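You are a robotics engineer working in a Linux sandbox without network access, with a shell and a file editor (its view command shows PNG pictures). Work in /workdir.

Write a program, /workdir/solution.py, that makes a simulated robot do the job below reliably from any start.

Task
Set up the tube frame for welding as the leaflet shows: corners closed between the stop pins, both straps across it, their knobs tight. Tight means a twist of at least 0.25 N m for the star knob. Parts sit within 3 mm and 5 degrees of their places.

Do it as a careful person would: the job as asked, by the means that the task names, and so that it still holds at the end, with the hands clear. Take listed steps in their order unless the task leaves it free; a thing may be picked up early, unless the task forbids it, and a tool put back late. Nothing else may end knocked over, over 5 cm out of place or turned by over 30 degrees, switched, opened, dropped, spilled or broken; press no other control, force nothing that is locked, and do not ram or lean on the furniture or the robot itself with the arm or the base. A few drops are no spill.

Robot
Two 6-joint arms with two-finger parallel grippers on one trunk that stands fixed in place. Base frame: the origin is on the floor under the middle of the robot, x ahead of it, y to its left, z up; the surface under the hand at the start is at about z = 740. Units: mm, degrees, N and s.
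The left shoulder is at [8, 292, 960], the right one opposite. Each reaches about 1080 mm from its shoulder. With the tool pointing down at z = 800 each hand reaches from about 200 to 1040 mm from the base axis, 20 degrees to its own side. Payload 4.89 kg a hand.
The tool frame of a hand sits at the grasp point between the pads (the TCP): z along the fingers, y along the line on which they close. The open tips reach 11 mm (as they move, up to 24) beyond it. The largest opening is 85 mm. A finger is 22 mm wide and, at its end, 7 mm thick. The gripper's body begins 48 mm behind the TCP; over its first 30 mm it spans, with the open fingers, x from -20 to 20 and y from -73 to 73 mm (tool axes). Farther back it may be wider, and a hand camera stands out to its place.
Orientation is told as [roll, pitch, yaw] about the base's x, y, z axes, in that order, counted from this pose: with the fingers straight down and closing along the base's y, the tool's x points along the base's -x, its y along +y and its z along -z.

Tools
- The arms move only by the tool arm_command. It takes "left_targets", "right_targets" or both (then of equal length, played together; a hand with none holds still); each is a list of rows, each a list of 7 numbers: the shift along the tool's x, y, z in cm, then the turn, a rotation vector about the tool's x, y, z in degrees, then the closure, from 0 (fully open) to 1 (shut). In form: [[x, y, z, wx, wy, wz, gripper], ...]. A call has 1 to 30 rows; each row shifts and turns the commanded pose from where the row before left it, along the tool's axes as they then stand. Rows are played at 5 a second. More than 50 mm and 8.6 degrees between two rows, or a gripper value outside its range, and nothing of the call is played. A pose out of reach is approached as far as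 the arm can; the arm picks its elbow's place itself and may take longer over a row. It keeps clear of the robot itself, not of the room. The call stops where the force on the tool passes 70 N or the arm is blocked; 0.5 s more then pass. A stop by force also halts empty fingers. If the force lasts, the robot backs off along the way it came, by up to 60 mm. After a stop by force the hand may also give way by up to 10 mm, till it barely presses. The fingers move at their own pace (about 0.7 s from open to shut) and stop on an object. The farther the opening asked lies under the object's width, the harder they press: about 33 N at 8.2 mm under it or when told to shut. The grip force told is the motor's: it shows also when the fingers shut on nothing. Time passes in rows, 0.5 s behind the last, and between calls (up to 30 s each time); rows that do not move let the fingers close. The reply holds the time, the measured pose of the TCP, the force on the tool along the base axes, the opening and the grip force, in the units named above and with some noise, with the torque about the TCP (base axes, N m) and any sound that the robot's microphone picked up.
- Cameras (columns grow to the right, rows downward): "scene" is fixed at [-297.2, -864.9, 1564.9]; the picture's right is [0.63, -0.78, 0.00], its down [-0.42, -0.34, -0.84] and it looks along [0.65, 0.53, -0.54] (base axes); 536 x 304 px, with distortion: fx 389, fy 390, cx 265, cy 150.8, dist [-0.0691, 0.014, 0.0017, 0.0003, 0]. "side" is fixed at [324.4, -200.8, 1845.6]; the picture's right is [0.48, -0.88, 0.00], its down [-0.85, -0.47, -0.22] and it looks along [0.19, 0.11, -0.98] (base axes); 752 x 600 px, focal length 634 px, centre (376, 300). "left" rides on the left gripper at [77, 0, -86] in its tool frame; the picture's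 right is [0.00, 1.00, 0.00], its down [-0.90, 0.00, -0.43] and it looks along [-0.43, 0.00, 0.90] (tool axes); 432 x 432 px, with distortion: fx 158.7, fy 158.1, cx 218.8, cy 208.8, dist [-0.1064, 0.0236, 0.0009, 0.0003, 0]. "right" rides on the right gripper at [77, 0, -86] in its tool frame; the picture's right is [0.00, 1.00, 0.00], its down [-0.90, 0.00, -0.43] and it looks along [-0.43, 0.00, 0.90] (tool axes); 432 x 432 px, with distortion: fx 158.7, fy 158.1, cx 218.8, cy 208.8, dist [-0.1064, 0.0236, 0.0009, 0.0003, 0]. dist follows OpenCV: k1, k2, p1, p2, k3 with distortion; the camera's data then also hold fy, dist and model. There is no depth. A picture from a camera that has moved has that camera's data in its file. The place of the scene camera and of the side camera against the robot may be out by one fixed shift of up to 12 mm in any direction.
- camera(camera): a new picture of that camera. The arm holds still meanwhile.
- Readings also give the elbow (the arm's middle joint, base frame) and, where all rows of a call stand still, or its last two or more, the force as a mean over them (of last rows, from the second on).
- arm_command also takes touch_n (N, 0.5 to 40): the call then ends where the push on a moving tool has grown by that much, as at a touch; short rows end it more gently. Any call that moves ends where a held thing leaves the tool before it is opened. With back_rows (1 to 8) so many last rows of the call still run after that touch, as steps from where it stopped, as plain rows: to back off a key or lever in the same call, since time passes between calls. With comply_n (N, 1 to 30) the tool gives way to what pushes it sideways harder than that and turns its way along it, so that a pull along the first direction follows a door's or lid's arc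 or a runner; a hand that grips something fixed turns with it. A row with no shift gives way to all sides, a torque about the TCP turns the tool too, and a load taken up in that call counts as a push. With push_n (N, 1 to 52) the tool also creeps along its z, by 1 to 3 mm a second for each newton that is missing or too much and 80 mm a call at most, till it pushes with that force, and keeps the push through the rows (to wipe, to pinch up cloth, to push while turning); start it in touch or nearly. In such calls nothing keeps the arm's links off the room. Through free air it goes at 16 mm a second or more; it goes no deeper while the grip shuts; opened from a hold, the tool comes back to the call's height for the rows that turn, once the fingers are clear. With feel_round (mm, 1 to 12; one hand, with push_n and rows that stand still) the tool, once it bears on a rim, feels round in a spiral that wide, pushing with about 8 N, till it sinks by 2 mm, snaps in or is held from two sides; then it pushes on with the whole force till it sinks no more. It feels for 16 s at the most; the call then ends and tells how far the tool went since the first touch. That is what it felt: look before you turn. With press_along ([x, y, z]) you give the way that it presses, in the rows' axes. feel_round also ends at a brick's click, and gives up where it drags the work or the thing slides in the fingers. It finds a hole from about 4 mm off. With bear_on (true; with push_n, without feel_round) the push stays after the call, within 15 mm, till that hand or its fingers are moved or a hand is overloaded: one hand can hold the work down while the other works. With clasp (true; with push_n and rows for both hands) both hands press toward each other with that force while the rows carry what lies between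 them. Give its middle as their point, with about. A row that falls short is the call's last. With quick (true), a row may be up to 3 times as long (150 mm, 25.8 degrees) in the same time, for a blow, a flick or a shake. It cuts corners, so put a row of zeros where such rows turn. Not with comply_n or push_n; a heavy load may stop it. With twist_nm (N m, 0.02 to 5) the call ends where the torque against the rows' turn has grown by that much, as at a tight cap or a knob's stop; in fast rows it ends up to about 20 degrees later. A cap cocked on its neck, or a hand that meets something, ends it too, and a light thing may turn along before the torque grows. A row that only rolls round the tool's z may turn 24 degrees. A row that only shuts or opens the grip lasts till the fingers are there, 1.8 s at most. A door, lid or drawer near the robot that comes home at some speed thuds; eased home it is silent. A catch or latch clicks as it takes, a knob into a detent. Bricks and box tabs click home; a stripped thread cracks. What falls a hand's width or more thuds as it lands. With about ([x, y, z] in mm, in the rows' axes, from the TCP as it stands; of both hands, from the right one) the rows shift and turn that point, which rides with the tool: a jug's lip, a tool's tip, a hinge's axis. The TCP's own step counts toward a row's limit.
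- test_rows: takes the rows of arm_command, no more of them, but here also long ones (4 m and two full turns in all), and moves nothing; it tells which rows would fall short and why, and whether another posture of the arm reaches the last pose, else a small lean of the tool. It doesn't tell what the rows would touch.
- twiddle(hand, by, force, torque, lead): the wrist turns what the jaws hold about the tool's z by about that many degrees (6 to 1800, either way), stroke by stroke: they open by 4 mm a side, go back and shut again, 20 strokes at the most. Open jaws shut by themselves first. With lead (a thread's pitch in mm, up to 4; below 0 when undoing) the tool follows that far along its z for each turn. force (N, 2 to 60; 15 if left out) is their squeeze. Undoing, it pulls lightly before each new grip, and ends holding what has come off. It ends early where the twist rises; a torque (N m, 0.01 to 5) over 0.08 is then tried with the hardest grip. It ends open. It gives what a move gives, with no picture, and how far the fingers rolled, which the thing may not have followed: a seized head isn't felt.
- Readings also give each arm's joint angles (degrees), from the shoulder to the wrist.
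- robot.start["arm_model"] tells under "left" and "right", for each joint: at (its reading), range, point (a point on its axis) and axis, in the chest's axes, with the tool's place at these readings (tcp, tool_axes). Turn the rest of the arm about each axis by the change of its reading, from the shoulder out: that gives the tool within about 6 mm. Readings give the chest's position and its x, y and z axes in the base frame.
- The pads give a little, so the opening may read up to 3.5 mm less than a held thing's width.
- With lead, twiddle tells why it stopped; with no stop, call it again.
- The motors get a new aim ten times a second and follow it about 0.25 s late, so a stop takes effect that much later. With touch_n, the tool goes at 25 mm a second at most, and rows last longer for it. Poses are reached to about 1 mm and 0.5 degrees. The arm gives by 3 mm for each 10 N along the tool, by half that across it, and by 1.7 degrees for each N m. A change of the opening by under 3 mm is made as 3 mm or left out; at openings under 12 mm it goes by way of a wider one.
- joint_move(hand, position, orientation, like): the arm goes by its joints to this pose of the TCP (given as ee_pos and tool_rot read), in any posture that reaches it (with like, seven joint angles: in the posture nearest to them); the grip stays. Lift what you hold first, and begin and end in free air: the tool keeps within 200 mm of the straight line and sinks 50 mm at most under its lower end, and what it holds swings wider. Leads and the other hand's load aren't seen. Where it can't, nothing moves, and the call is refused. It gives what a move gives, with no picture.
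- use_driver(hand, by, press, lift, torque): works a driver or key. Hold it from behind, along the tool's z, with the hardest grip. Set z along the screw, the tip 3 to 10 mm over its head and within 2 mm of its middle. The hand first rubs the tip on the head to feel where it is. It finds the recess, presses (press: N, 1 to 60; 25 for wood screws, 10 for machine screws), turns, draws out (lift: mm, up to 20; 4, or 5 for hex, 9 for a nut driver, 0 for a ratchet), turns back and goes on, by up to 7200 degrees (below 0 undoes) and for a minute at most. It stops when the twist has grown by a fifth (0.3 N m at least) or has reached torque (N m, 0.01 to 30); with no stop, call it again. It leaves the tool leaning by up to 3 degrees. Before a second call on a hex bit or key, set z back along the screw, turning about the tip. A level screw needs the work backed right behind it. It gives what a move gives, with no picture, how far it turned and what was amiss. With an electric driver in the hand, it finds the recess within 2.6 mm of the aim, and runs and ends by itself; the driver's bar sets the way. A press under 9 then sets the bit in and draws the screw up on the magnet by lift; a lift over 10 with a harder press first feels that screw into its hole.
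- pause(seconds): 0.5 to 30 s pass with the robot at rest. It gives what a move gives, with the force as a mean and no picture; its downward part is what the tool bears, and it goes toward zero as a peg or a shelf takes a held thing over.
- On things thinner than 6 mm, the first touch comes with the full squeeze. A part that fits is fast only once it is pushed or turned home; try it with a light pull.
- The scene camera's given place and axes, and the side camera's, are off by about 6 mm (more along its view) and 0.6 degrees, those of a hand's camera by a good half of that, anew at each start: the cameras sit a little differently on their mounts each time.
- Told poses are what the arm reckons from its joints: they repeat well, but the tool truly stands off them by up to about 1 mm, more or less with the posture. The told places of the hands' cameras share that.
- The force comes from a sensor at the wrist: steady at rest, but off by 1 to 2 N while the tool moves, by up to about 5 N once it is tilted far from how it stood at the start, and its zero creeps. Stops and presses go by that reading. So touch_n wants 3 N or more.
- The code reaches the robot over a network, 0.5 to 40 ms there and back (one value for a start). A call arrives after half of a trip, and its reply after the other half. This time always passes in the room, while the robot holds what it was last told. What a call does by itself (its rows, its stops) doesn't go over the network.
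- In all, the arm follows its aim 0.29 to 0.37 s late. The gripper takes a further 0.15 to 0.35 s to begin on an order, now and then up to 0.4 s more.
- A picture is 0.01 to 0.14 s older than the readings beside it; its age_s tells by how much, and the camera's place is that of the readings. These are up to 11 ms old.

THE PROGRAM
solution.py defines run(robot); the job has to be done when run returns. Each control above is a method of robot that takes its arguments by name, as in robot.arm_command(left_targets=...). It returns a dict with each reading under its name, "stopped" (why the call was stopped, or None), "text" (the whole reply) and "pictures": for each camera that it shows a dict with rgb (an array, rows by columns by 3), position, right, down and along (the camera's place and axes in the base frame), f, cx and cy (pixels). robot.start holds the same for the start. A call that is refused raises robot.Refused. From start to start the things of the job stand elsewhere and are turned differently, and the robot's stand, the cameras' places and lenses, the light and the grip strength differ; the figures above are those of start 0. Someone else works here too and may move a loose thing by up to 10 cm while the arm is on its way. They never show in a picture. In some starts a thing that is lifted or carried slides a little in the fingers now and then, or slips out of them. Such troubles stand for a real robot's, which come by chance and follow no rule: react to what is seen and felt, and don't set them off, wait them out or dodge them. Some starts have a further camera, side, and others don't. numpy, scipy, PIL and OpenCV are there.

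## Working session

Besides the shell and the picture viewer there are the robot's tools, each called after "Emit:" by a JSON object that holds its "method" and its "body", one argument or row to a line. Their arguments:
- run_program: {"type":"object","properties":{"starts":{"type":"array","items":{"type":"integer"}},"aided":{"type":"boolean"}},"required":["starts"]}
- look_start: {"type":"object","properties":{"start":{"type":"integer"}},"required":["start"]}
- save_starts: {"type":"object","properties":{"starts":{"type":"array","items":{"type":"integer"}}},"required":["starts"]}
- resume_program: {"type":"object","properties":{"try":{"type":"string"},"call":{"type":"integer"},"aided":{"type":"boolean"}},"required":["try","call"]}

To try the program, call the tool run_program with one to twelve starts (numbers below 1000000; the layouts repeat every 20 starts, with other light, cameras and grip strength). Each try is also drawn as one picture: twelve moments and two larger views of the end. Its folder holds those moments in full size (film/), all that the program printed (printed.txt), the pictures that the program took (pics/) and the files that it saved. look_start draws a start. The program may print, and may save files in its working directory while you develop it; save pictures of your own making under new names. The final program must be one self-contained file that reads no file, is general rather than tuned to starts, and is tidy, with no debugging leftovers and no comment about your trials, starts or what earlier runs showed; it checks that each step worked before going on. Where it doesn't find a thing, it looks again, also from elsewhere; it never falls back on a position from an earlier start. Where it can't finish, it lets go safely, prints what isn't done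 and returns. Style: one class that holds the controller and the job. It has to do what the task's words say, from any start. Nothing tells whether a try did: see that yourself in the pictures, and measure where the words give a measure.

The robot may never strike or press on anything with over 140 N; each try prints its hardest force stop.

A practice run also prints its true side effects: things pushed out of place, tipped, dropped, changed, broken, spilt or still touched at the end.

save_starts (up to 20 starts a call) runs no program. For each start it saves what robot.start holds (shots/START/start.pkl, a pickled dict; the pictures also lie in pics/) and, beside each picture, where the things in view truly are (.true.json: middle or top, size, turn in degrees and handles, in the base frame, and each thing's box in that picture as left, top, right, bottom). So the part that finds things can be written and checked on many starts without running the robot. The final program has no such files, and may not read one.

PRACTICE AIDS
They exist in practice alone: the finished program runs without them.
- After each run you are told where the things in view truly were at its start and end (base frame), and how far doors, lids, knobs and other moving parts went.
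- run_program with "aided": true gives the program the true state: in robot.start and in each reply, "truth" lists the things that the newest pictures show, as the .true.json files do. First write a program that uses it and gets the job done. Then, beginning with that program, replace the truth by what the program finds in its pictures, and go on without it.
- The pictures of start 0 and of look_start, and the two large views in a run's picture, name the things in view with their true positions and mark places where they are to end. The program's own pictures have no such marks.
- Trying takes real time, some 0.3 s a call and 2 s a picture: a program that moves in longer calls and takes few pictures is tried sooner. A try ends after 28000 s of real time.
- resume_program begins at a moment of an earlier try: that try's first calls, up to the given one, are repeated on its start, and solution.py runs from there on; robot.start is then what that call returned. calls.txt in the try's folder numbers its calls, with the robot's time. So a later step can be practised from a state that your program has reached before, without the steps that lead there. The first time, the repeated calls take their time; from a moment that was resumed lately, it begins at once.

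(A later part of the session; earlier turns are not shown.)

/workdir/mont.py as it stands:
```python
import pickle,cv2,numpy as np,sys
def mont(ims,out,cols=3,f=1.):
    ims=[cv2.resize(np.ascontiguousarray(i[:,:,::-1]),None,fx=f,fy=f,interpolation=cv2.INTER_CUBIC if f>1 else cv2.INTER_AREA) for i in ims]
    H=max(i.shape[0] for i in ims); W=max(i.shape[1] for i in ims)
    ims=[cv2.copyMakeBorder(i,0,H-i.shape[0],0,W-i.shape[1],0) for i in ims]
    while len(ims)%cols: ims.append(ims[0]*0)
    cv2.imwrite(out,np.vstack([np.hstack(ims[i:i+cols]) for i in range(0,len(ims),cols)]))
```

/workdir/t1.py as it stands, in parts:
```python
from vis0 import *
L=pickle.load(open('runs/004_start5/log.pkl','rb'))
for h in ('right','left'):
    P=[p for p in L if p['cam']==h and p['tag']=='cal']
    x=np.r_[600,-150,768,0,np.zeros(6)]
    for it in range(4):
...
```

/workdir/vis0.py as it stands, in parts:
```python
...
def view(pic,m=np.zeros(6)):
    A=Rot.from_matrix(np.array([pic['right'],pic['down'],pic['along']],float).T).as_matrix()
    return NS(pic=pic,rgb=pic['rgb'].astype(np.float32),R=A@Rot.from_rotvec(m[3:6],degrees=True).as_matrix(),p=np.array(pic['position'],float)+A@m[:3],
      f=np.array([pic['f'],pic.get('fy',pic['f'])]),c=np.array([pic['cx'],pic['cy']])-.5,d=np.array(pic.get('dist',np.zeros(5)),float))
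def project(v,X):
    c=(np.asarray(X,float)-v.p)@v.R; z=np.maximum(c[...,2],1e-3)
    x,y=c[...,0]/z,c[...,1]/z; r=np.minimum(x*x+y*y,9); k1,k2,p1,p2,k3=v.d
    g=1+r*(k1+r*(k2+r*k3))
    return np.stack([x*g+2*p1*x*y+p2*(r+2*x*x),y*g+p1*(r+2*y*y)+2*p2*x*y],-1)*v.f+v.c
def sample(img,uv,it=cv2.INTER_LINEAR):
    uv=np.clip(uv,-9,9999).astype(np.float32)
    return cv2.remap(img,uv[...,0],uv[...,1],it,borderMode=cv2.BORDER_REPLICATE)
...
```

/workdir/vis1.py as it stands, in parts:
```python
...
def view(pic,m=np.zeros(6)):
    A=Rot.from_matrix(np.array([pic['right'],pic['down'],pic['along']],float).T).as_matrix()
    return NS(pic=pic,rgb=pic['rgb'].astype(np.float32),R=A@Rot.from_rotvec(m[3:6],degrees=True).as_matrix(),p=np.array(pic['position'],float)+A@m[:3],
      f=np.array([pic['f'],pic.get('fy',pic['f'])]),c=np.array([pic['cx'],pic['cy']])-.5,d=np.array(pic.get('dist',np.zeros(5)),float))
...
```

```bash
cd /workdir; grep -v "^move" runs/007*/printed.txt | head -48 | cut -c1-640 | grep -v "^{'stopped': None, 'time_s.*finger_force': [0-9.]*}"; python3 -c "
from mont import *
L=pickle.load(open('runs/007_start0/log.pkl','rb'))
print([(i,p['tag']) for i,p in enumerate(L)][12:])
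mont([p['rgb'][0:300] for p in L[12:]],'v/a.png',4,1.1)
"
```

```text
{'stopped': None, 'text': 'right hand would fall short: row 1 (row 1: joint 3 at its end (1 is at the shoulder); short by 278.0 mm and 0.0 degrees; no clear posture reaches the last pose from here)', 'right hand would fall short': 'row 1 (row 1: joint 3 at its end (1 is at the shoulder); short by 278.0 mm and 0.0 degrees; no clear posture reaches the last pose from here)', 'truth': [{'name': 'stop pin', 'centre': [525.0, -382.0, 766.0], 'size': [25.0, 25.0, 41.0], 'yaw': -90.0, 'tilt': 0, 'foot_top_z': [745.0, 786.0]}, {'name': 'stop pin', 'centre': [525.0, -440.0, 766.0], 'size': [25.0, 25.0, 41.0], 'yaw': -90.0, 'tilt': 0, 'foot_t
{'stopped': None, 'text': 'right hand would fall short: row 2 (row 2: joint 6 at its end (1 is at the shoulder); short by 1.0 mm and 49.0 degrees; another posture of the arm reaches the last pose)', 'right hand would fall short': 'row 2 (row 2: joint 6 at its end (1 is at the shoulder); short by 1.0 mm and 49.0 degrees; another posture of the arm reaches the last pose)', 'truth': [{'name': 'stop pin', 'centre': [525.0, -382.0, 766.0], 'size': [25.0, 25.0, 41.0], 'yaw': -90.0, 'tilt': 0, 'foot_top_z': [745.0, 786.0]}, {'name': 'stop pin', 'centre': [525.0, -440.0, 766.0], 'size': [25.0, 25.0, 41.0], 'yaw': -90.0, 'tilt': 0, 'foot_top
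{'stopped': None, 'text': 'every row is in reach', 'every row is in reach': '', 'truth': [{'name': 'stop pin', 'centre': [525.0, -382.0, 766.0], 'size': [25.0, 25.0, 41.0], 'yaw': -90.0, 'tilt': 0, 'foot_top_z': [745.0, 786.0]}, {'name': 'stop pin', 'centre': [525.0, -440.0, 766.0], 'size': [25.0, 25.0, 41.0], 'yaw': -90.0, 'tilt': 0, 'foot_top_z': [745.0, 786.0]}, {'name': 'stop pin', 'centre': [525.0, -498.0, 766.0], 'size': [25.0, 25.0, 41.0], 'yaw': -90.0, 'tilt': 0, 'foot_top_z': [745.0, 786.0]}, {'name': 'stop pin', 'centre': [585.0, -382.0, 766.0], 'size': [25.0, 25.0, 41.0], 'yaw': -90.0, 'tilt': 0, 'foot_top_z': [745.0, 786
--- pin
[766.5, -40.1, 817.7] [-0.5, -0.2, 3.8] None None
[766.7, -39.9, 817.6] [-0.8, -0.3, 7.2] None None
[767.1, -39.5, 817.7] [0.2, 0.0, 11.1] None None
[767.2, -39.6, 817.6] [0.2, -0.1, 14.6] None None
[767.9, -39.7, 817.2] [1.2, 0.0, 17.8] None None
[768.1, -39.7, 817.1] [2.6, -0.3, 19.5] None None
[769.5, -39.9, 816.1] [4.7, -0.8, 21.6] None None
[770.1, -39.7, 815.4] [6.0, -0.9, 23.8] None None
[771.5, -39.7, 813.8] [9.4, -0.5, 24.0] None None
[772.2, -40.0, 812.9] [9.5, -1.0, 24.5] None None
[772.6, -40.0, 811.4] [12.1, -1.4, 25.6] None None
[773.7, -39.9, 808.8] [14.6, -0.8, 24.5] None None
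[773.9, -40.1, 806.9] [15.3, 0.6, 23.3] None None
[774.4, -40.0, 802.7] [17.5, -0.5, 19.1] None None
[([774.0, -40.0, 786.0], -85.0, 62, [763.0, 808.0]), ([525.0, -440.0, 766.0], -90.0, 0, [745.0, 786.0]), ([525.0, -498.0, 766.0], -90.0, 0, [745.0, 786.0]), ([585.0, -382.0, 766.0], -90.0, 0, [745.0, 786.0]), ([585.0, -440.0, 766.0], -90.0, 0, [745.0, 786.0]), ([585.0, -498.0, 766.0], -90.0, 0, [745.0, 786.0])]
[773.9, -40.1, 803.0] [18.6, 1.2, 13.6] None None
[773.4, -39.9, 803.2] [17.1, 1.5, 9.9] None None
[773.4, -40.0, 803.2] [18.2, 2.2, 4.0] None None
[767.3, -40.2, 804.3] [2.1, -0.3, 4.2] None None
[766.6, -39.8, 804.0] [0.0, -0.3, -0.6] None None
[766.3, -40.3, 806.9] [0.1, -0.6, -1.5] None None
[766.4, -40.2, 810.2] [0.2, -0.7, -2.1] None None
[766.3, -40.2, 813.4] [0.3, -0.5, -2.0] None None
[766.4, -40.3, 816.4] [0.4, -0.5, -1.7] None None
{'stopped': "stopped in row 12 (right hand): the force on the tool changed by as much as was asked; the commanded pose now lies on the row's line, as far along as the tool got", 'time_s': 90.6, 'ee_pos': [767.8, -37.9, 804.2], 'tool_rot': [0.2, 0.2, 0.0], 'contact_force': [0.5, -0.7, 0.1], 'wrist_torque': [0.09, 0.02, 0.02], 'opening': 24.5, 'finger_force': 32.8, 'stopped in row 12 (right hand)': "the force on the tool changed by as much as was asked; the commanded pose now lies on the row's line, as far along as the tool got"}
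{'stopped': None, 'time_s': 107.8, 'ee_pos': [767.9, -32.2, 802.8], 'tool_rot': [0.2, 0.4, 0.1], 'contact_force': [-2.8, -1.3, 5.8], 'mean force': [0.05, -0.78, 6.47], 'wrist_torque': [0.13, 0.11, 0.01], 'opening': 24.5, 'finger_force': 32.7, 'the right tool went since the first touch': [-0.1, 5.7, -1.3]}
[([767.0, -32.0, 786.0], -85.0, 67, [765.0, 808.0]), ([525.0, -440.0, 766.0], -90.0, 0, [745.0, 786.0]), ([525.0, -498.0, 766.0], -90.0, 0, [745.0, 786.0]), ([585.0, -382.0, 766.0], -90.0, 0, [745.0, 786.0]), ([585.0, -440.0, 766.0], -90.0, 0, [745.0, 786.0]), ([585.0, -498.0, 766.0], -90.0, 0, [745.0, 786.0])]
[([771.0, -33.0, 784.0], -88.0, 89, [769.0, 799.0]), ([525.0, -440.0, 766.0], -90.0, 0, [745.0, 786.0]), ([525.0, -498.0, 766.0], -90.0, 0, [745.0, 786.0]), ([585.0, -382.0, 766.0], -90.0, 0, [745.0, 786.0]), ([585.0, -440.0, 766.0], -90.0, 0, [745.0, 786.0]), ([585.0, -498.0, 766.0], -90.0, 0, [745.0, 786.0])]
--- pin
[([771.0, -33.0, 784.0], -88.0, 89, [769.0, 799.0]), ([684.0, -261.0, 792.0], -89.0, 0, [772.0, 813.0]), ([525.0, -498.0, 766.0], -90.0, 0, [745.0, 786.0]), ([585.0, -382.0, 766.0], -90.0, 0, [745.0, 786.0]), ([585.0, -440.0, 766.0], -90.0, 0, [745.0, 786.0]), ([585.0, -498.0, 766.0], -90.0, 0, [745.0, 786.0])]
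--- pin
[([771.0, -33.0, 784.0], -88.0, 89, [769.0, 799.0]), ([684.0, -261.0, 792.0], -89.0, 0, [772.0, 813.0]), ([606.0, -110.0, 792.0], -91.0, 0, [772.0, 813.0]), ([585.0, -382.0, 766.0], -90.0, 0, [745.0, 786.0]), ([585.0, -440.0, 766.0], -90.0, 0, [745.0, 786.0]), ([585.0, -498.0, 766.0], -90.0, 0, [745.0, 786.0])]
--- pin
[([771.0, -33.0, 784.0], -88.0, 89, [769.0, 799.0]), ([684.0, -261.0, 792.0], -89.0, 0, [772.0, 813.0]), ([606.0, -110.0, 792.0], -91.0, 0, [772.0, 813.0]), ([594.0, -251.0, 785.0], -180.0, 90, [772.0, 797.0]), ([585.0, -440.0, 766.0], -90.0, 0, [745.0, 786.0]), ([585.0, -498.0, 766.0], -90.0, 0, [745.0, 786.0])]
[(12, 'gripper'), (13, 'gripper'), (14, 'gripper'), (15, 'pin lying'), (16, 'pin lying'), (17, 'knob lying'), (18, 'knob lying'), (19, 'knob lying'), (20, 'knob lying'), (21, 'knob lying'), (22, 'knob lying')]
```

View /workdir/v/a.png

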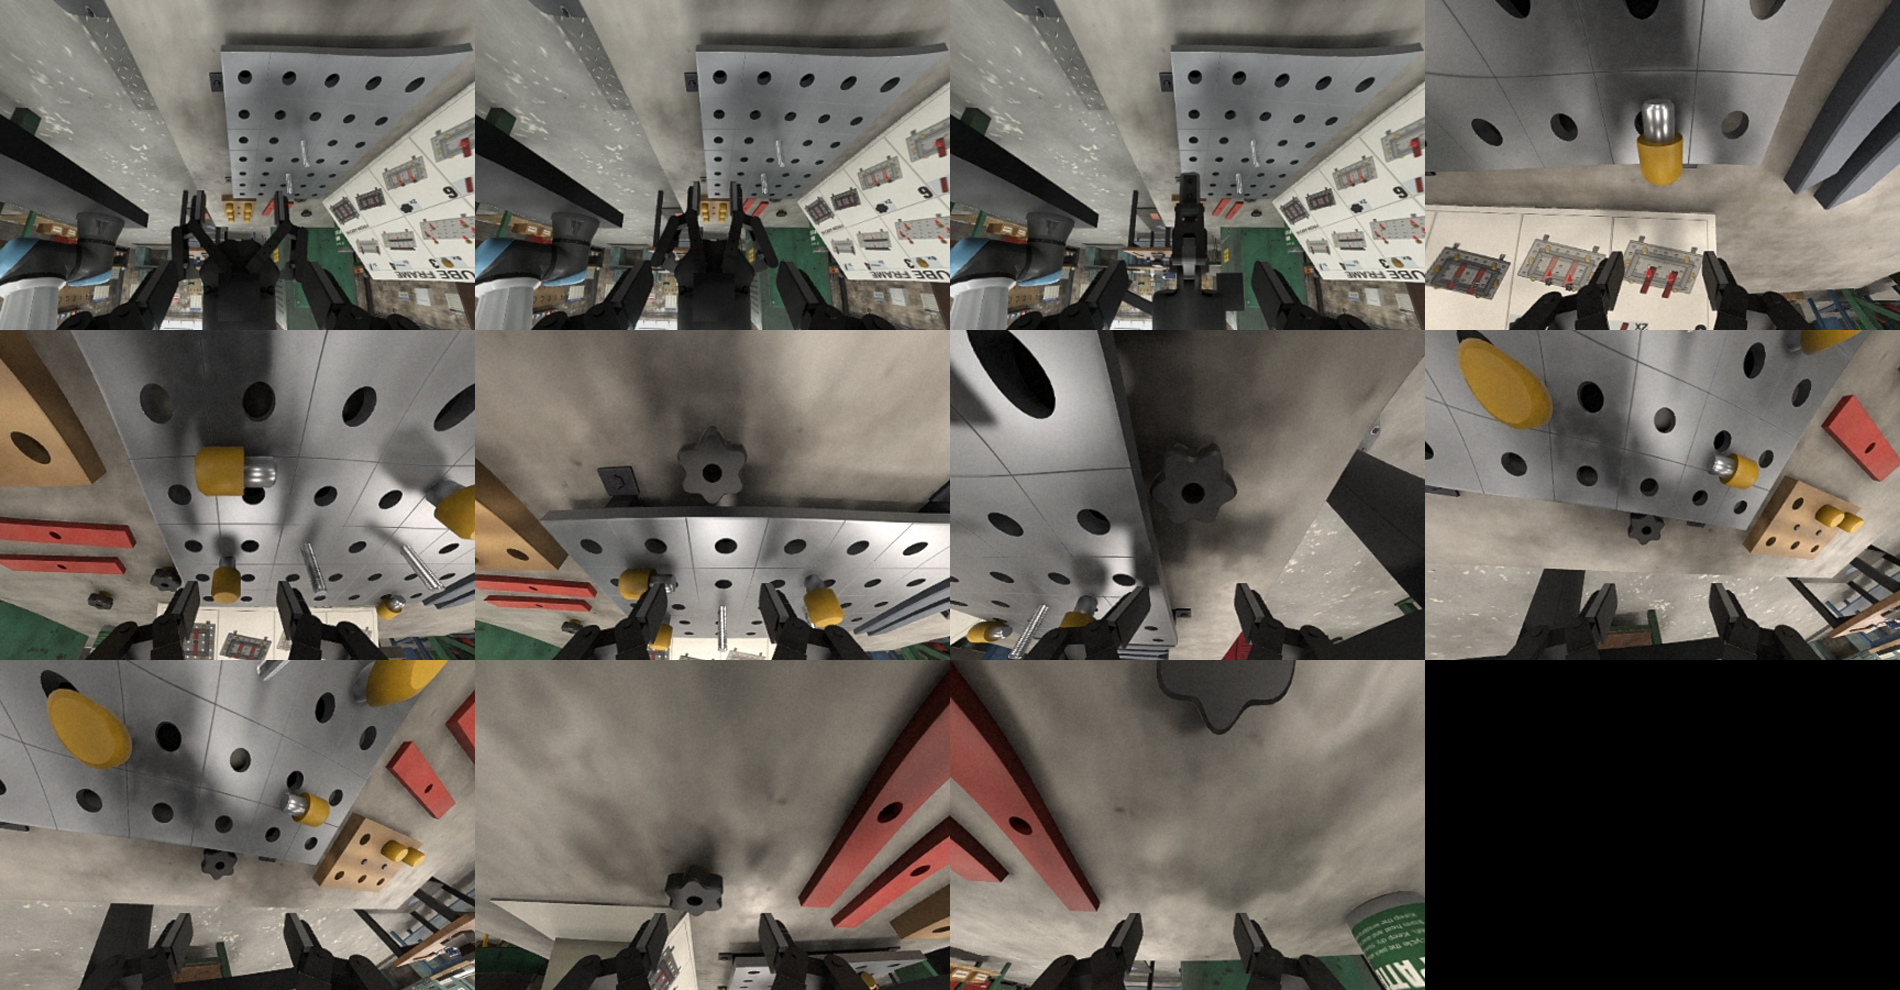

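```bash
cd /workdir; sed 's/vis0/vis1/; s/004_start5/007_start0/' t1.py | sed 's/x=np.r_\[600,-150/x=np.r_[660,-140/' | python3 | grep -E "^(right|left)" | sed -n '4p;8p' | tee /tmp/m.txt; cat > t2.py <<'E'
from vis0 import *
from mont import mont
import re
L=pickle.load(open('runs/007_start0/log.pkl','rb'))
M={l.split()[0]:np.array(l.split('] [')[1].split(']')[0].split(),float)[4:] for l in open('/tmp/m.txt')}
def plane(v,o,a,b,na,g=1):
    nb=na;res=na/230
    G=np.array(o)+np.arange(na,-na,-res)[:,None,None]*np.array(a)+np.arange(-nb,nb,res)[None,:,None]*np.array(b)
    im=(255*(np.clip(sample(v.rgb,project(v,G),cv2.INTER_CUBIC),0,255)/255)**g).astype(np.uint8)
    for k in range(-200,201,10):
        i=int((na-k)/res); j=int((nb+k)/res)
        if 0<=i<im.shape[0]: im[i,::5]=(0,255,0) if k%50 else (255,0,255)
        if 0<=j<im.shape[1]: im[::5,j]=(0,255,0) if k%50 else (255,0,255)
    return im
V=[view(p,M[p['cam']]) for p in L]
L5=pickle.load(open('runs/003_start5/log.pkl','rb'));m=np.array([0.3,-2.7,-10.6,.2,.03,.5])
ims=[plane(V[13],[560,-39,930],[0,0,1],[1,0,0],75,.5),plane(V[14],[530,-50,960],[0,0,1],[1,0,0],95,.5),plane(V[16],[595,-251,784.5],[1,0,0],[0,1,0],30),plane(V[17],[540,-199,762],[0,0,1],[0,1,0],60,.6),
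plane(V[17],[517,-199,763],[1,0,0],[0,1,0],30,.6),plane(V[21],[816,-487,750],[0,0,1],[1,0,0],30,.6),plane(view(L5[11],m),[505,-440,762],[1,0,0],[0,1,0],100),plane(view(L5[8],m),[490,-240,742],[1,0,0],[0,1,0],50,.6)]
mont(ims,'v/a.png',4)
E
python3 t2.py
```

```text
right [29, 24, 23, 15, 22, 23] [ 665.49 -139.81  772.01   -0.02    3.03    0.59   -5.62    0.5     0.04    0.13] 0.09586426043340476
left [29, 22, 22, 17, 16, 22] [ 665.09 -140.24  772.12    0.01    1.38   -0.08    5.6     0.1    -0.12   -0.44] 0.1161739718840946
```

View /workdir/v/a.png

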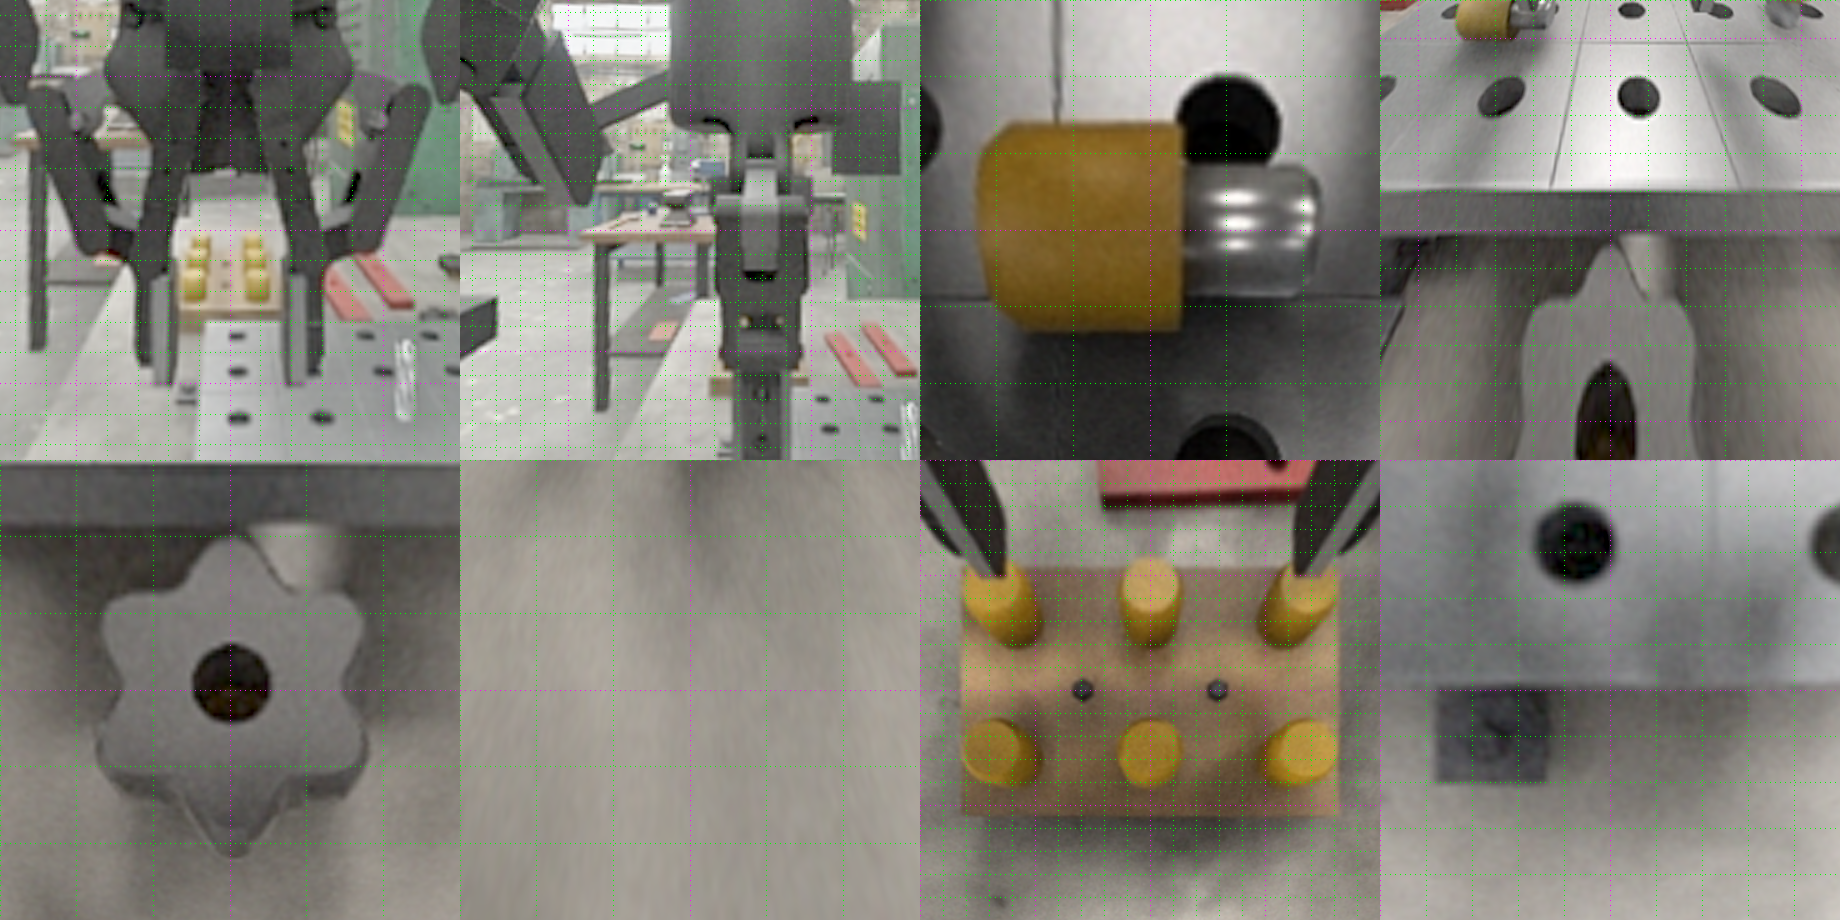

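```bash
cd /workdir; mkdir -p src; cat > src/a_geometry.py <<'E'
"""Set up the tube frame for welding, in the order of the leaflet.

Six stop pins go into the plate, then the long and the short tubes between
them, the two straps onto the studs, and last the star knobs, screwed tight.

Both hand cameras are calibrated on the plate's grid of holes. Each part is
found by fitting its outline to the pictures: where it lies, again in the
fingers, and once more in its place. Lengths are in mm, angles in degrees, and
a pose is a 4x4 matrix.
"""
from itertools import product
from types import SimpleNamespace

import cv2
import numpy as np
from numpy.linalg import inv, norm
from scipy import ndimage
from scipy.optimize import least_squares
from scipy.spatial.transform import Rotation

SIDE = {"left": 1, "right": -1}
UP = np.array([0.0, 0.0, 1.0])
DOWN = np.diag([-1.0, 1.0, -1.0, 1.0])  # the tool with its fingers straight down
FULL_OPENING = 85.0
FINGER_REACH = 24.0                     # from the TCP to the fingertips
WRIST_BACK = 242.0                      # from the TCP to the wrist's middle
PLATE_HEIGHT = 32.0                     # the plate's face over the table
STUD_HEIGHT = 46.0
HOLE_PITCH = 50.0
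THREAD_LEAD = 1.5
KNOB_TORQUE = 0.4                       # N m; 0.25 counts as tight


# ---------------------------------------------------------------- geometry

def pose(position=(0, 0, 0), turn=(0, 0, 0)):
    """A pose, or a stack of them, from positions and rotation vectors."""
    position, turn = np.broadcast_arrays(np.array(position, float), np.array(turn, float))
    matrix = np.tile(np.eye(4), position.shape[:-1] + (1, 1))
    matrix[..., :3, :3] = Rotation.from_rotvec(turn.copy(), degrees=True).as_matrix()
    matrix[..., :3, 3] = position
    return matrix


def spin(angle):
    return pose(turn=np.multiply.outer(angle, UP))


def turn_of(matrix):
    return Rotation.from_matrix(matrix[..., :3, :3]).as_rotvec(degrees=True)


def moved(matrix, shift=(0, 0, 0), turn=(0, 0, 0)):
    """The pose, shifted and turned about its own origin along the base axes."""
    result = pose(turn=turn) @ matrix @ pose(np.zeros(np.shape(shift)))
    result[..., :3, 3] = matrix[..., :3, 3] + shift
    return result


def transform(matrix, points):
    return points @ np.swapaxes(matrix[..., :3, :3], -1, -2) + matrix[..., None, :3, 3]


def unit(vectors):
    return vectors / (norm(vectors, axis=-1, keepdims=True) + 1e-12)


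def dot(a, b):
    return np.einsum("...i,...i->...", a, b)


def ramp(value, zero, one):
    return np.clip((value - zero) / (one - zero), 0, 1)


def tilt(axis):
    """The angle between a unit vector and the vertical."""
    return np.degrees(np.arccos(np.clip(axis[..., 2], -1, 1)))


def righting(axis):
    """The shortest rotation vector that turns a unit vector straight up."""
    return unit(np.cross(axis + [1e-9, 0, 0], UP)) * tilt(axis)[..., None]


def grid(*axes):
    return np.stack(np.meshgrid(*axes, indexing="ij"), -1).reshape(-1, len(axes)).astype(float)


def box_points(low, high, step):
    """Points on the faces of a box."""
    points = grid(*[np.linspace(a, b, int(np.ceil(abs(b - a) / step)) + 1) for a, b in zip(low, high)])
    return points[(np.isclose(points, low) | np.isclose(points, high)).any(1)]


def gripper_points(opening):
    """Clouds of points, in the tool frame, for the convex pieces of a gripper."""
    half = opening / 2
    tip = np.sqrt(57.15 ** 2 - (half - 4.9) ** 2) - 32.7
    one_side = [box_points((-11, half, tip - 38), (11, half + 7.5, tip), 6),
                box_points((-14, half, tip - 58), (14, half + 30, tip - 40), 8),
                box_points((-19, half, -85), (19, 68, tip - 58), 12)]
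    body = [box_points((-20, -40, -95), (20, 40, -48), 14),
            box_points((-58, -40, -190), (40, 40, -90), 25),
            box_points((62, -22, -124), (108, 22, -78), 16)]
    return one_side + [cloud * (1, -1, 1) for cloud in one_side] + body


# ------------------------------------------------------------------ shapes

def to_box(points, half, middle=(0, 0, 0)):
    return (np.abs(points - middle) - half).max(-1)


def to_cylinder(points, radius, bottom, top):
    x, y, z = np.moveaxis(points, -1, 0)
    return np.maximum(np.hypot(x, y) - radius, np.maximum(bottom - z, z - top))


def ring(radius, z, count=24):
    angle = np.arange(count) * 2 * np.pi / count
    radius = radius(angle) if callable(radius) else radius
    return np.c_[radius * np.cos(angle), radius * np.sin(angle), np.full(count, z)]


def rectangle(half_x, half_y, z):
    return np.array([(-half_x, -half_y, z), (half_x, -half_y, z), (half_x, half_y, z), (-half_x, half_y, z)])


def star(angle):
    return 16.9 + 2.9 * np.cos(6 * angle) + 0.5 * np.cos(12 * angle)


def edges_of(rings):
    """(point, tangent, one face's normal, the other's) along the edges of a stack of rings."""
    rings = np.array(rings, float)
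    after = np.roll(rings, -1, 1)
    sides = unit(np.cross(after[:-1] - rings[1:], after[1:] - rings[:-1]))
    cap = np.tile(UP, (1, rings.shape[1], 1))
    faces = np.concatenate([-cap, sides, cap])
    lines = []
    for k, i in np.ndindex(rings.shape[:2]):
        lines.append((rings[k, i], after[k, i], faces[k, i], faces[k + 1, i]))
        if k + 1 < len(rings):
            lines.append((rings[k, i], rings[k + 1, i], sides[k, i - 1], sides[k, i]))
    edges = []
    for a, b, one, other in lines:
        count = max(1, int(np.sqrt(norm(b - a)) - 0.5))
        edges += [(a + (b - a) * (j + 0.5) / count, unit(b - a), one, other) for j in range(count)]
    return edges


def rim_of(middle, radius, normal=UP):
    """Edge entries for the mouth of a hole in a face with this normal."""
    return [(middle + point, unit(np.cross(UP, point)), normal, normal) for point in ring(radius, 0, 12)]


def shape(colour, distance, painted, plain=(), **more):
    """A model: edges where it has its colour, other edges, and a signed distance."""
    edges = np.array([*painted, *plain])
    model = dict(colour=colour, distance=distance, points=edges[:, 0], tangents=edges[:, 1],
                 normals=edges[:, 2:], painted=np.arange(len(edges)) < len(painted),
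                 radius=norm(edges[:, 0], axis=1).max(), foot=-edges[:, 0, 2].min(),
                 same=spin([0]), rests=spin([0]))
    return SimpleNamespace(**{**model, **more})


def tube_shape(length):
    outer, inner = length / 2, length / 2 - 25
    corners = np.array([(-outer, -12.5, 0), (outer, -12.5, 0), (inner, 12.5, 0), (-inner, 12.5, 0)])

    def distance(points):
        mitre = (np.abs(points[..., 0]) + points[..., 1] - inner - 12.5) / np.sqrt(2)
        return np.maximum(to_box(points, (outer, 12.5, 12.5)), mitre)

    return shape("blue", distance, edges_of([corners - 12.5 * UP, corners + 12.5 * UP]),
                 same=pose(turn=[(0, 0, 0), (0, 180, 0)]), rests=QUARTER_ROLLS, depth=25.0)


def to_plate(points):
    folded = np.concatenate([np.abs(points[..., :2]), points[..., 2:]], -1)
    return np.minimum.reduce([to_box(points, (125, 175, 6), (0, 0, -6)),
                              to_box(folded, (145, 13, 3), (0, 125, 3 - PLATE_HEIGHT)),
                              to_cylinder(folded - (0, 50, 0), 4.5, 0, STUD_HEIGHT)])


def to_pin(points):
    return np.minimum(to_cylinder(points, 12.5 - 2.5 * ramp(points[..., 2], 17, 20.5), -4.5, 20.5),
                      to_cylinder(points, 7.8, -20.5, 0))


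def to_knob(points):
    lobes = star(np.arctan2(points[..., 1], points[..., 0]))
    return np.minimum(to_cylinder(points, lobes, -1.5, 11.5), to_cylinder(points, 10, -11.5, 0))


def to_leaflet(points):
    """The leaflet leans back on its stand; its frame has z along the sheet's normal."""
    return np.maximum(to_box(points @ LEAFLET_LEAN[:3, :3].T, (97, 210, 133), (29, 0, 0)), points[..., 2])


QUARTER_ROLLS = pose(turn=[(angle, 0, 0) for angle in (0, 90, 180, 270)])
LEAFLET_LEAN = pose(turn=(0, -63, 0))
# The plate's frame: its origin in the middle of the face, y through both studs.
HOLES = np.array([(x, y, 0.0) for x in range(-100, 101, 50) for y in range(-150, 151, 50)
                  if (x, abs(y)) != (0, 50)])

# same: turns that leave a part as it was; rests: the ways in which it can lie;
# depth: how far it goes down from the first touch into its place.
SHAPES = {
    "plate": shape(None, to_plate, [], [edge for hole in HOLES for edge in rim_of(hole, 8)], radius=220.0),
    "leaflet": shape("bright", to_leaflet, edges_of([rectangle(148.5, 210, -0.5), rectangle(148.5, 210, 0)]),
                     rests=LEAFLET_LEAN[None]),
    "block": shape("wood", lambda points: to_box(points, (54, 82, 10.5)),
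                   edges_of([rectangle(54, 82, -10.5), rectangle(54, 82, 10.5)])),
    "stop pin": shape("yellow", to_pin, edges_of([ring(12.5, -4.5), ring(12.5, 17), ring(10, 20.5)]),
                      edges_of([ring(7.8, -20.5), ring(7.8, -4)]),
                      same=spin(np.arange(0, 360, 15)), rests=QUARTER_ROLLS, depth=16.0),
    "long tube": tube_shape(273),
    "short tube": tube_shape(173),
    "strap": shape("red", lambda points: to_box(points, (84, 13, 5)),
                   edges_of([rectangle(84, 13, -5), rectangle(84, 13, 5)]),
                   rim_of(5 * UP, 5.4) + rim_of(-5 * UP, 5.4, -UP),
                   same=pose(turn=[(0, 0, 0), (0, 0, 180), (0, 180, 0), (180, 0, 0)]),
                   rests=QUARTER_ROLLS[:2], depth=21.0),
    "star knob": shape("dark", to_knob, edges_of([ring(star, -1.5, 48), ring(star, 11.5, 48)]),
                       edges_of([ring(10, -11.5), ring(10, -1)]) + rim_of(11.5 * UP, 5) + rim_of(-11.5 * UP, 5, -UP),
                       same=spin(np.arange(0, 360, 30)), rests=QUARTER_ROLLS, depth=11.0),
}

# The leaflet's steps: each kind of part with its places in the plate's frame.
STEPS = {
    "stop pin": [pose((x, y, 4.5)) for x, y in
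                 [(100, 100), (0, 150), (-100, 100), (100, -100), (0, -150), (-100, -100)]],
    "long tube": [pose((74.5, 0, 12.5), 90 * UP), pose((-74.5, 0, 12.5), -90 * UP)],
    "short tube": [pose((0, -123.7, 12.5)), pose((0, 123.7, 12.5), 180 * UP)],
    "strap": [pose((0, 50, 30)), pose((0, -50, 30))],
    "star knob": [pose((0, 50, 46.5)), pose((0, -50, 46.5))],
}


def clearance(things, points):
    """How far each point is from the nearest of these things, told up to 40 mm."""
    least = np.full(points.shape[:-1], 40.0)
    for thing in things:
        offset = points - thing.pose[:3, 3]
        near = dot(offset, offset) < (thing.shape.radius + 40) ** 2
        least[near] = np.minimum(least[near], thing.shape.distance(offset[near] @ thing.pose[:3, :3]))
    return least


def new_thing(kind, where):
    return SimpleNamespace(kind=kind, shape=SHAPES[kind], pose=where, quality=0.0, tight=False)

E
cat > src/b_vision.py <<'E'

# ------------------------------------------------------------------ vision

def told_camera(picture):
    axes = np.array([picture["right"], picture["down"], picture["along"]], float).T
    return pose(picture["position"], turn_of(axes))


def make_view(picture, mount, white, tool, opening):
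    """A hand camera's picture with its corrected pose and a mask of what the gripper leaves free."""
    rgb = picture["rgb"].astype(np.float32)
    view = SimpleNamespace(
        told=told_camera(picture), camera=told_camera(picture) @ mount,
        focal=np.array([picture["f"], picture.get("fy", picture["f"])]),
        centre=np.array([picture["cx"], picture["cy"]]) - 0.5, dist=picture.get("dist", np.zeros(5)),
        light=((rgb + 2) / 257) ** 2.2, log=np.log(cv2.GaussianBlur(rgb, (0, 0), 0.7) + 4),
        white=white, colours={})
    hidden = np.zeros(rgb.shape[:2], np.uint8)
    for cloud in gripper_points(opening)[:7]:
        cv2.fillConvexPoly(hidden, cv2.convexHull(project(view, transform(tool, cloud)).astype(np.int32)), 1)
    hidden[[0, -1]] = hidden[:, [0, -1]] = hidden[int(0.75 * len(hidden)):] = 1
    view.free = 1 - cv2.dilate(hidden, np.ones((5, 5), np.uint8)).astype(np.float32)
    return view


def project(view, points):
    local = (points - view.camera[:3, 3]) @ view.camera[:3, :3]
    depth = np.maximum(local[..., 2], 0.3 * norm(local, axis=-1) + 1e-6)
    x, y = local[..., 0] / depth, local[..., 1] / depth
    r2 = x * x + y * y
    k1, k2, p1, p2, k3 = view.dist
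    gain = 1 + r2 * (k1 + r2 * (k2 + r2 * k3))
    return np.stack([x * gain + 2 * p1 * x * y + p2 * (r2 + 2 * x * x),
                     y * gain + p1 * (r2 + 2 * y * y) + 2 * p2 * x * y], -1) * view.focal + view.centre


def sample(image, pixels, how=cv2.INTER_LINEAR):
    """An image's values at pixel positions of any array shape."""
    count = pixels.size // 2
    table = np.zeros((count // 1024 + 1, 1024, 2), np.float32)
    table.reshape(-1, 2)[:count] = pixels.reshape(-1, 2)
    values = cv2.remap(image, table, None, how, borderMode=cv2.BORDER_REPLICATE)
    return values.reshape(table.size // 2, -1)[:count].reshape(pixels.shape[:-1] + image.shape[2:])


def colour_map(view, colour):
    """How much each pixel looks like this colour, from 0 to 1; the plate's steel is the white."""
    if colour not in view.colours:
        red, green, blue = np.moveaxis(view.log - view.white, -1, 0)
        grey = ramp(red - green, 0.16, 0.11) * ramp(red - green, -0.1, -0.05) * ramp(blue - red, 0.07, 0.02)
        if colour == "yellow":
            value = ramp(green - blue - 1.3 * (red - green), 0.08, 0.24) * ramp(red - green, 0.05, 0.1)
        elif colour == "wood":
            value = ramp(green - blue, 0.12, 0.24) * ramp(red - green, 0.08, 0.16)
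        elif colour == "red":
            value = ramp(red - 2 * green + blue, 0.08, 0.3) * ramp(red - green, 0.1, 0.2)
        elif colour == "blue":
            value = ramp(blue - red, 0.02, 0.065) * ramp(blue - red, 0.35, 0.25)
        elif colour == "dark":
            around = ndimage.uniform_filter(ndimage.grey_closing(green, 61), 21)
            value = ramp(around - green, 0.05, 0.9) * grey
        else:
            value = ramp(ndimage.grey_closing(green, 5) - np.median(green), -0.2, 0.4) * grey
        view.colours[colour] = value.astype(np.float32)
    return view.colours[colour]


def in_sight(view, points, things):
    """Which points are in the picture and hidden neither by the gripper nor by these things."""
    toward = unit(view.camera[:3, 3] - points)
    rays = points[:, None] + toward[:, None] * np.r_[1:12:1.5, 12:80:4][:, None]
    return (sample(view.free, project(view, points)) > 0.99) & (clearance(things, rays).min(1) > -0.4)


def outward(model, index, sight):
    """The directions that lead off a model across these edges, at right angles to the line of sight."""
    across = unit(np.cross(model.tangents[index], sight))
    return across * np.where(dot(across, model.normals[index].sum(1)) < 0, -1, 1)[:, None]


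def overlap(model, poses, views, gap):
    """For each pose, how well the model's outline has its colour inside and another outside."""
    points, normals = model.points[model.painted], model.normals[model.painted]
    total, weight = np.zeros(len(poses)), np.full(len(poses), 1e-6)
    for view in views:
        eye = np.einsum("nji,nj->ni", poses[:, :3, :3], view.camera[:3, 3] - poses[:, :3, 3])
        facing = [eye @ normals[:, k].T > dot(points, normals[:, k]) for k in (0, 1)]
        which, index = np.nonzero(facing[0] != facing[1])
        axes = poses[which, :3, :3]
        edge = np.einsum("nij,nj->ni", axes, points[index]) + poses[which, :3, 3]
        off = gap * np.einsum("nij,nj->ni", axes, outward(model, index, eye[which] - points[index]))
        pixels = project(view, np.stack([edge - off, edge + off]))
        inside, outside = sample(colour_map(view, model.colour), pixels)
        seen = sample(view.free, pixels[0])
        total += np.bincount(which, seen * (inside - 0.8 * outside), len(poses))
        weight += np.bincount(which, 0.75 * seen + 0.25, len(poses))
    return total / weight


def climb(model, poses, views, spread, rng, frame=np.eye(3)):
    """Improve each pose by random steps; spread is their first size along and about the frame's axes."""
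    tries = 40
    for scale in np.geomspace(1, 0.08, 10):
        steps = rng.normal(size=(len(poses), tries, 6)) * spread * scale * (rng.random((len(poses), tries, 6)) < 0.6)
        steps[:, 0] = 0
        steps = steps.reshape(-1, 6)
        trial = moved(np.repeat(poses, tries, 0), steps[:, :3] @ frame.T, steps[:, 3:] @ frame.T)
        score = overlap(model, trial, views, 1.5 + 4 * scale).reshape(-1, tries)
        poses = trial[score.argmax(1) + tries * np.arange(len(poses))]
    return poses, score.max(1)


def match_edges(thing, view, others, reach):
    """Look up to `reach` pixels across each visible edge of a thing for that edge in the picture.

    Gives the edge points, the directions across them, the offsets found (mm),
    the size of a pixel there (mm), and how clear each edge is, from 0 to 1.
    """
    model = thing.shape
    sight = transform(inv(thing.pose), view.camera[None, :3, 3]) - model.points
    facing = dot(sight[:, None], model.normals) > 0
    bend = dot(model.normals[:, 0], model.normals[:, 1])
    outline = facing[:, 0] != facing[:, 1]
    index = np.flatnonzero(outline | (facing.all(1) & ((bend < 0.65) | (bend > 0.9999))))
    index = index[in_sight(view, transform(thing.pose, model.points[index]), [thing, *others])]
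    points = transform(thing.pose, model.points[index])
    across = outward(model, index, sight[index]) @ thing.pose[:3, :3].T
    along = model.tangents[index] @ thing.pose[:3, :3].T
    pixel = 1 / norm(project(view, points + across) - project(view, points), axis=1)

    steps = np.arange(-reach - 2, reach + 2.01, 0.25)
    lines = points[:, None] + across[:, None] * (pixel[:, None] * steps)[..., None]
    light = np.mean([sample(view.light, project(view, lines + (side * pixel[:, None] * along)[:, None]),
                            cv2.INTER_CUBIC) for side in (-0.8, 0, 0.8)], 0)
    slope = ndimage.gaussian_filter1d(light, 2, axis=1, order=1)
    level = ndimage.gaussian_filter1d(light, 4, axis=1) + 0.01
    strength = 4 * norm(slope / level, axis=-1)
    if model.colour:
        colour = sample(colour_map(view, model.colour), project(view, lines))
        inside, outside = np.roll(colour, 7, 1), np.roll(colour, -7, 1)
        fitting = np.where(outline[index, None], ramp(inside - 0.75 * outside, 0, 0.4),
                           ramp(np.minimum(inside, outside), 0, 0.3))
        strength *= np.where(model.painted[index, None], fitting, 1)
    steep = norm(slope / level.mean(1, keepdims=True), axis=-1)
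    before, after = np.roll(steep, 1, 1), np.roll(steep, -1, 1)
    peaks = (steep >= before) & (steep > after) & (np.abs(steps) <= reach)
    merit = peaks * np.sqrt(strength) * np.exp(-(steps / reach) ** 2)
    best = np.arange(len(points)), merit.argmax(1)
    between = 0.125 * (before - after)[best] / np.minimum((before - 2 * steep + after)[best], -1e-9)
    offset = (steps[best[1]] + np.clip(between, -0.25, 0.25)) * pixel
    return points, across, offset, pixel, ramp(strength[best], 0.03, 0.1) * peaks[best]


def fit(thing, views, others, doubt, frame=np.eye(3), reaches=(5, 4, 3, 2, 2, 2)):
    """The thing with its pose fitted to the edges in the pictures, and the share of edges that agree.

    doubt: how far the given pose may be off, along and about the frame's axes.
    """
    found = new_thing(thing.kind, thing.pose)
    change = np.zeros(6)
    for reach in reaches:
        matches = [match_edges(found, view, others, reach) for view in views]
        points, across, offset, pixel, clear = (np.concatenate(column) for column in zip(*matches))
        if len(points) < 8:
            return new_thing(thing.kind, thing.pose)
        slopes = np.c_[across @ frame, np.radians(np.cross(points - found.pose[:3, 3], across)) @ frame]
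        step = np.zeros(6)
        for width in (reach, reach / 2, reach / 4):
            error = (offset - slopes @ step) / pixel
            weight = clear / (1 + (error / width) ** 2) ** 2 / (0.4 * pixel) ** 2
            step = np.linalg.solve((slopes.T * weight) @ slopes + np.diag(1 / np.square(doubt)),
                                   (slopes.T * weight) @ offset - change / np.square(doubt))
        change += step
        found.pose = moved(found.pose, frame @ step[:3], frame @ step[3:])
        found.quality = np.mean(clear * ramp(np.abs(offset - slopes @ step) / np.maximum(pixel, 0.8), 1.3, 0.6))
    return found


def dark_spots(view, z):
    """The middles of all round dark spots of a hole's size, taken to lie at this height."""
    steps = np.arange(-440, 441, 2.0)
    points = grid(view.camera[0, 3] + 100 + steps, view.camera[1, 3] + steps, [z]).reshape(len(steps), -1, 3)
    pixels = project(view, points)
    level = sample(view.log, pixels).mean(-1)
    soft = cv2.GaussianBlur(level, (0, 0), 1.0)
    around = np.min([np.roll(soft, shift, (0, 1)) for shift in np.round(ring(7.5, 0, 12)[:, :2]).astype(int)], 0)
    free = ndimage.minimum_filter(sample(view.free, pixels), 9)
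    contrast = (around - cv2.GaussianBlur(level, (0, 0), 1.6)) * free
    return points[(contrast > 0.25) & (contrast == ndimage.maximum_filter(contrast, 13))]


def find_grid(view, z):
    """The plate's rough pose from its holes, and by how many holes it beats the next best; or None."""
    spots = dark_spots(view, z)[:, :2]
    cells, lattice = [], None
    for spot in spots:
        for x, y in (spots - spot)[np.abs(norm(spots - spot, axis=1) - HOLE_PITCH) < 6]:
            angle = (np.degrees(np.arctan2(y, x)) + 45) % 90 - 45
            trial = np.vstack([HOLE_PITCH * spin(angle)[:2, :2].T, spot])
            for reach in (1.5, 3, 8):
                exact = (spots - trial[2]) @ inv(trial[:2])
                whole = np.round(exact)
                hit = (norm(exact - whole, axis=1) < 0.14) & (norm(whole, axis=1) < reach)
                trial, _, rank, _ = np.linalg.lstsq(np.c_[whole[hit], np.ones(hit.sum())], spots[hit], rcond=None)
                if rank < 3:
                    break
            if rank == 3 and hit.sum() > len(cells):
                cells, lattice = whole[hit], trial
    if len(cells) < 8:
        return None
    seen = set(map(tuple, cells))
    options = []
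    for quarter in (0, 90):
        pattern = np.round(transform(spin(quarter), HOLES)[:, :2] / HOLE_PITCH)
        options += [(len(seen & set(map(tuple, pattern + middle))), -quarter, middle)
                    for middle in product(range(-6, 7), repeat=2)]
    second, (count, quarter, middle) = sorted(options)[-2:]
    eye = view.camera[:3, 3]
    scale = np.sqrt(abs(np.linalg.det(lattice[:2]))) / HOLE_PITCH
    angle = np.degrees(np.arctan2(lattice[0, 1] - lattice[1, 0], lattice[0, 0] + lattice[1, 1])) + quarter
    return pose(eye + (np.r_[np.r_[middle, 1] @ lattice, z] - eye) / scale, angle * UP), count - second[0]


def solve_mount(views, sightings, plate):
    """The camera's offset on its mount and the level plate's pose, from (holes, pixels) for each view."""
    def unpack(values):
        return pose(values[:3], values[3:6]), moved(plate, values[6:9], values[9] * UP)

    def errors(values):
        mount, where = unpack(values)
        for view in views:
            view.camera = view.told @ mount
        return np.concatenate([(project(view, transform(where, holes)) - pixels).ravel()
                               for view, (holes, pixels) in zip(views, sightings)])

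    values = least_squares(errors, np.zeros(10), loss="soft_l1", f_scale=0.3).x
    return *unpack(values), np.median(np.abs(errors(values)))

E
python3 - <<'E'
import pickle
L=pickle.load(open('/workdir/runs/005_start5/log.pkl','rb'))
exec(open('/workdir/src/a_geometry.py').read()+open('/workdir/src/b_vision.py').read())
for k,s in SHAPES.items(): print(k,len(s.points),s.painted.sum(),s.radius,s.foot)
E
```

```text
plate 396 0 220.0 -0.0
leaflet 144 144 257.2009185442385 0.5
block 100 100 98.49881027200277 10.5
stop pin 312 192 22.77161152212231 20.5
long tube 96 96 137.39137754968468 12.5
short tube 80 80 87.89988978946447 12.5
strap 96 72 85.03675675847474 5.0
star knob 360 240 22.71028445629656 11.5
```

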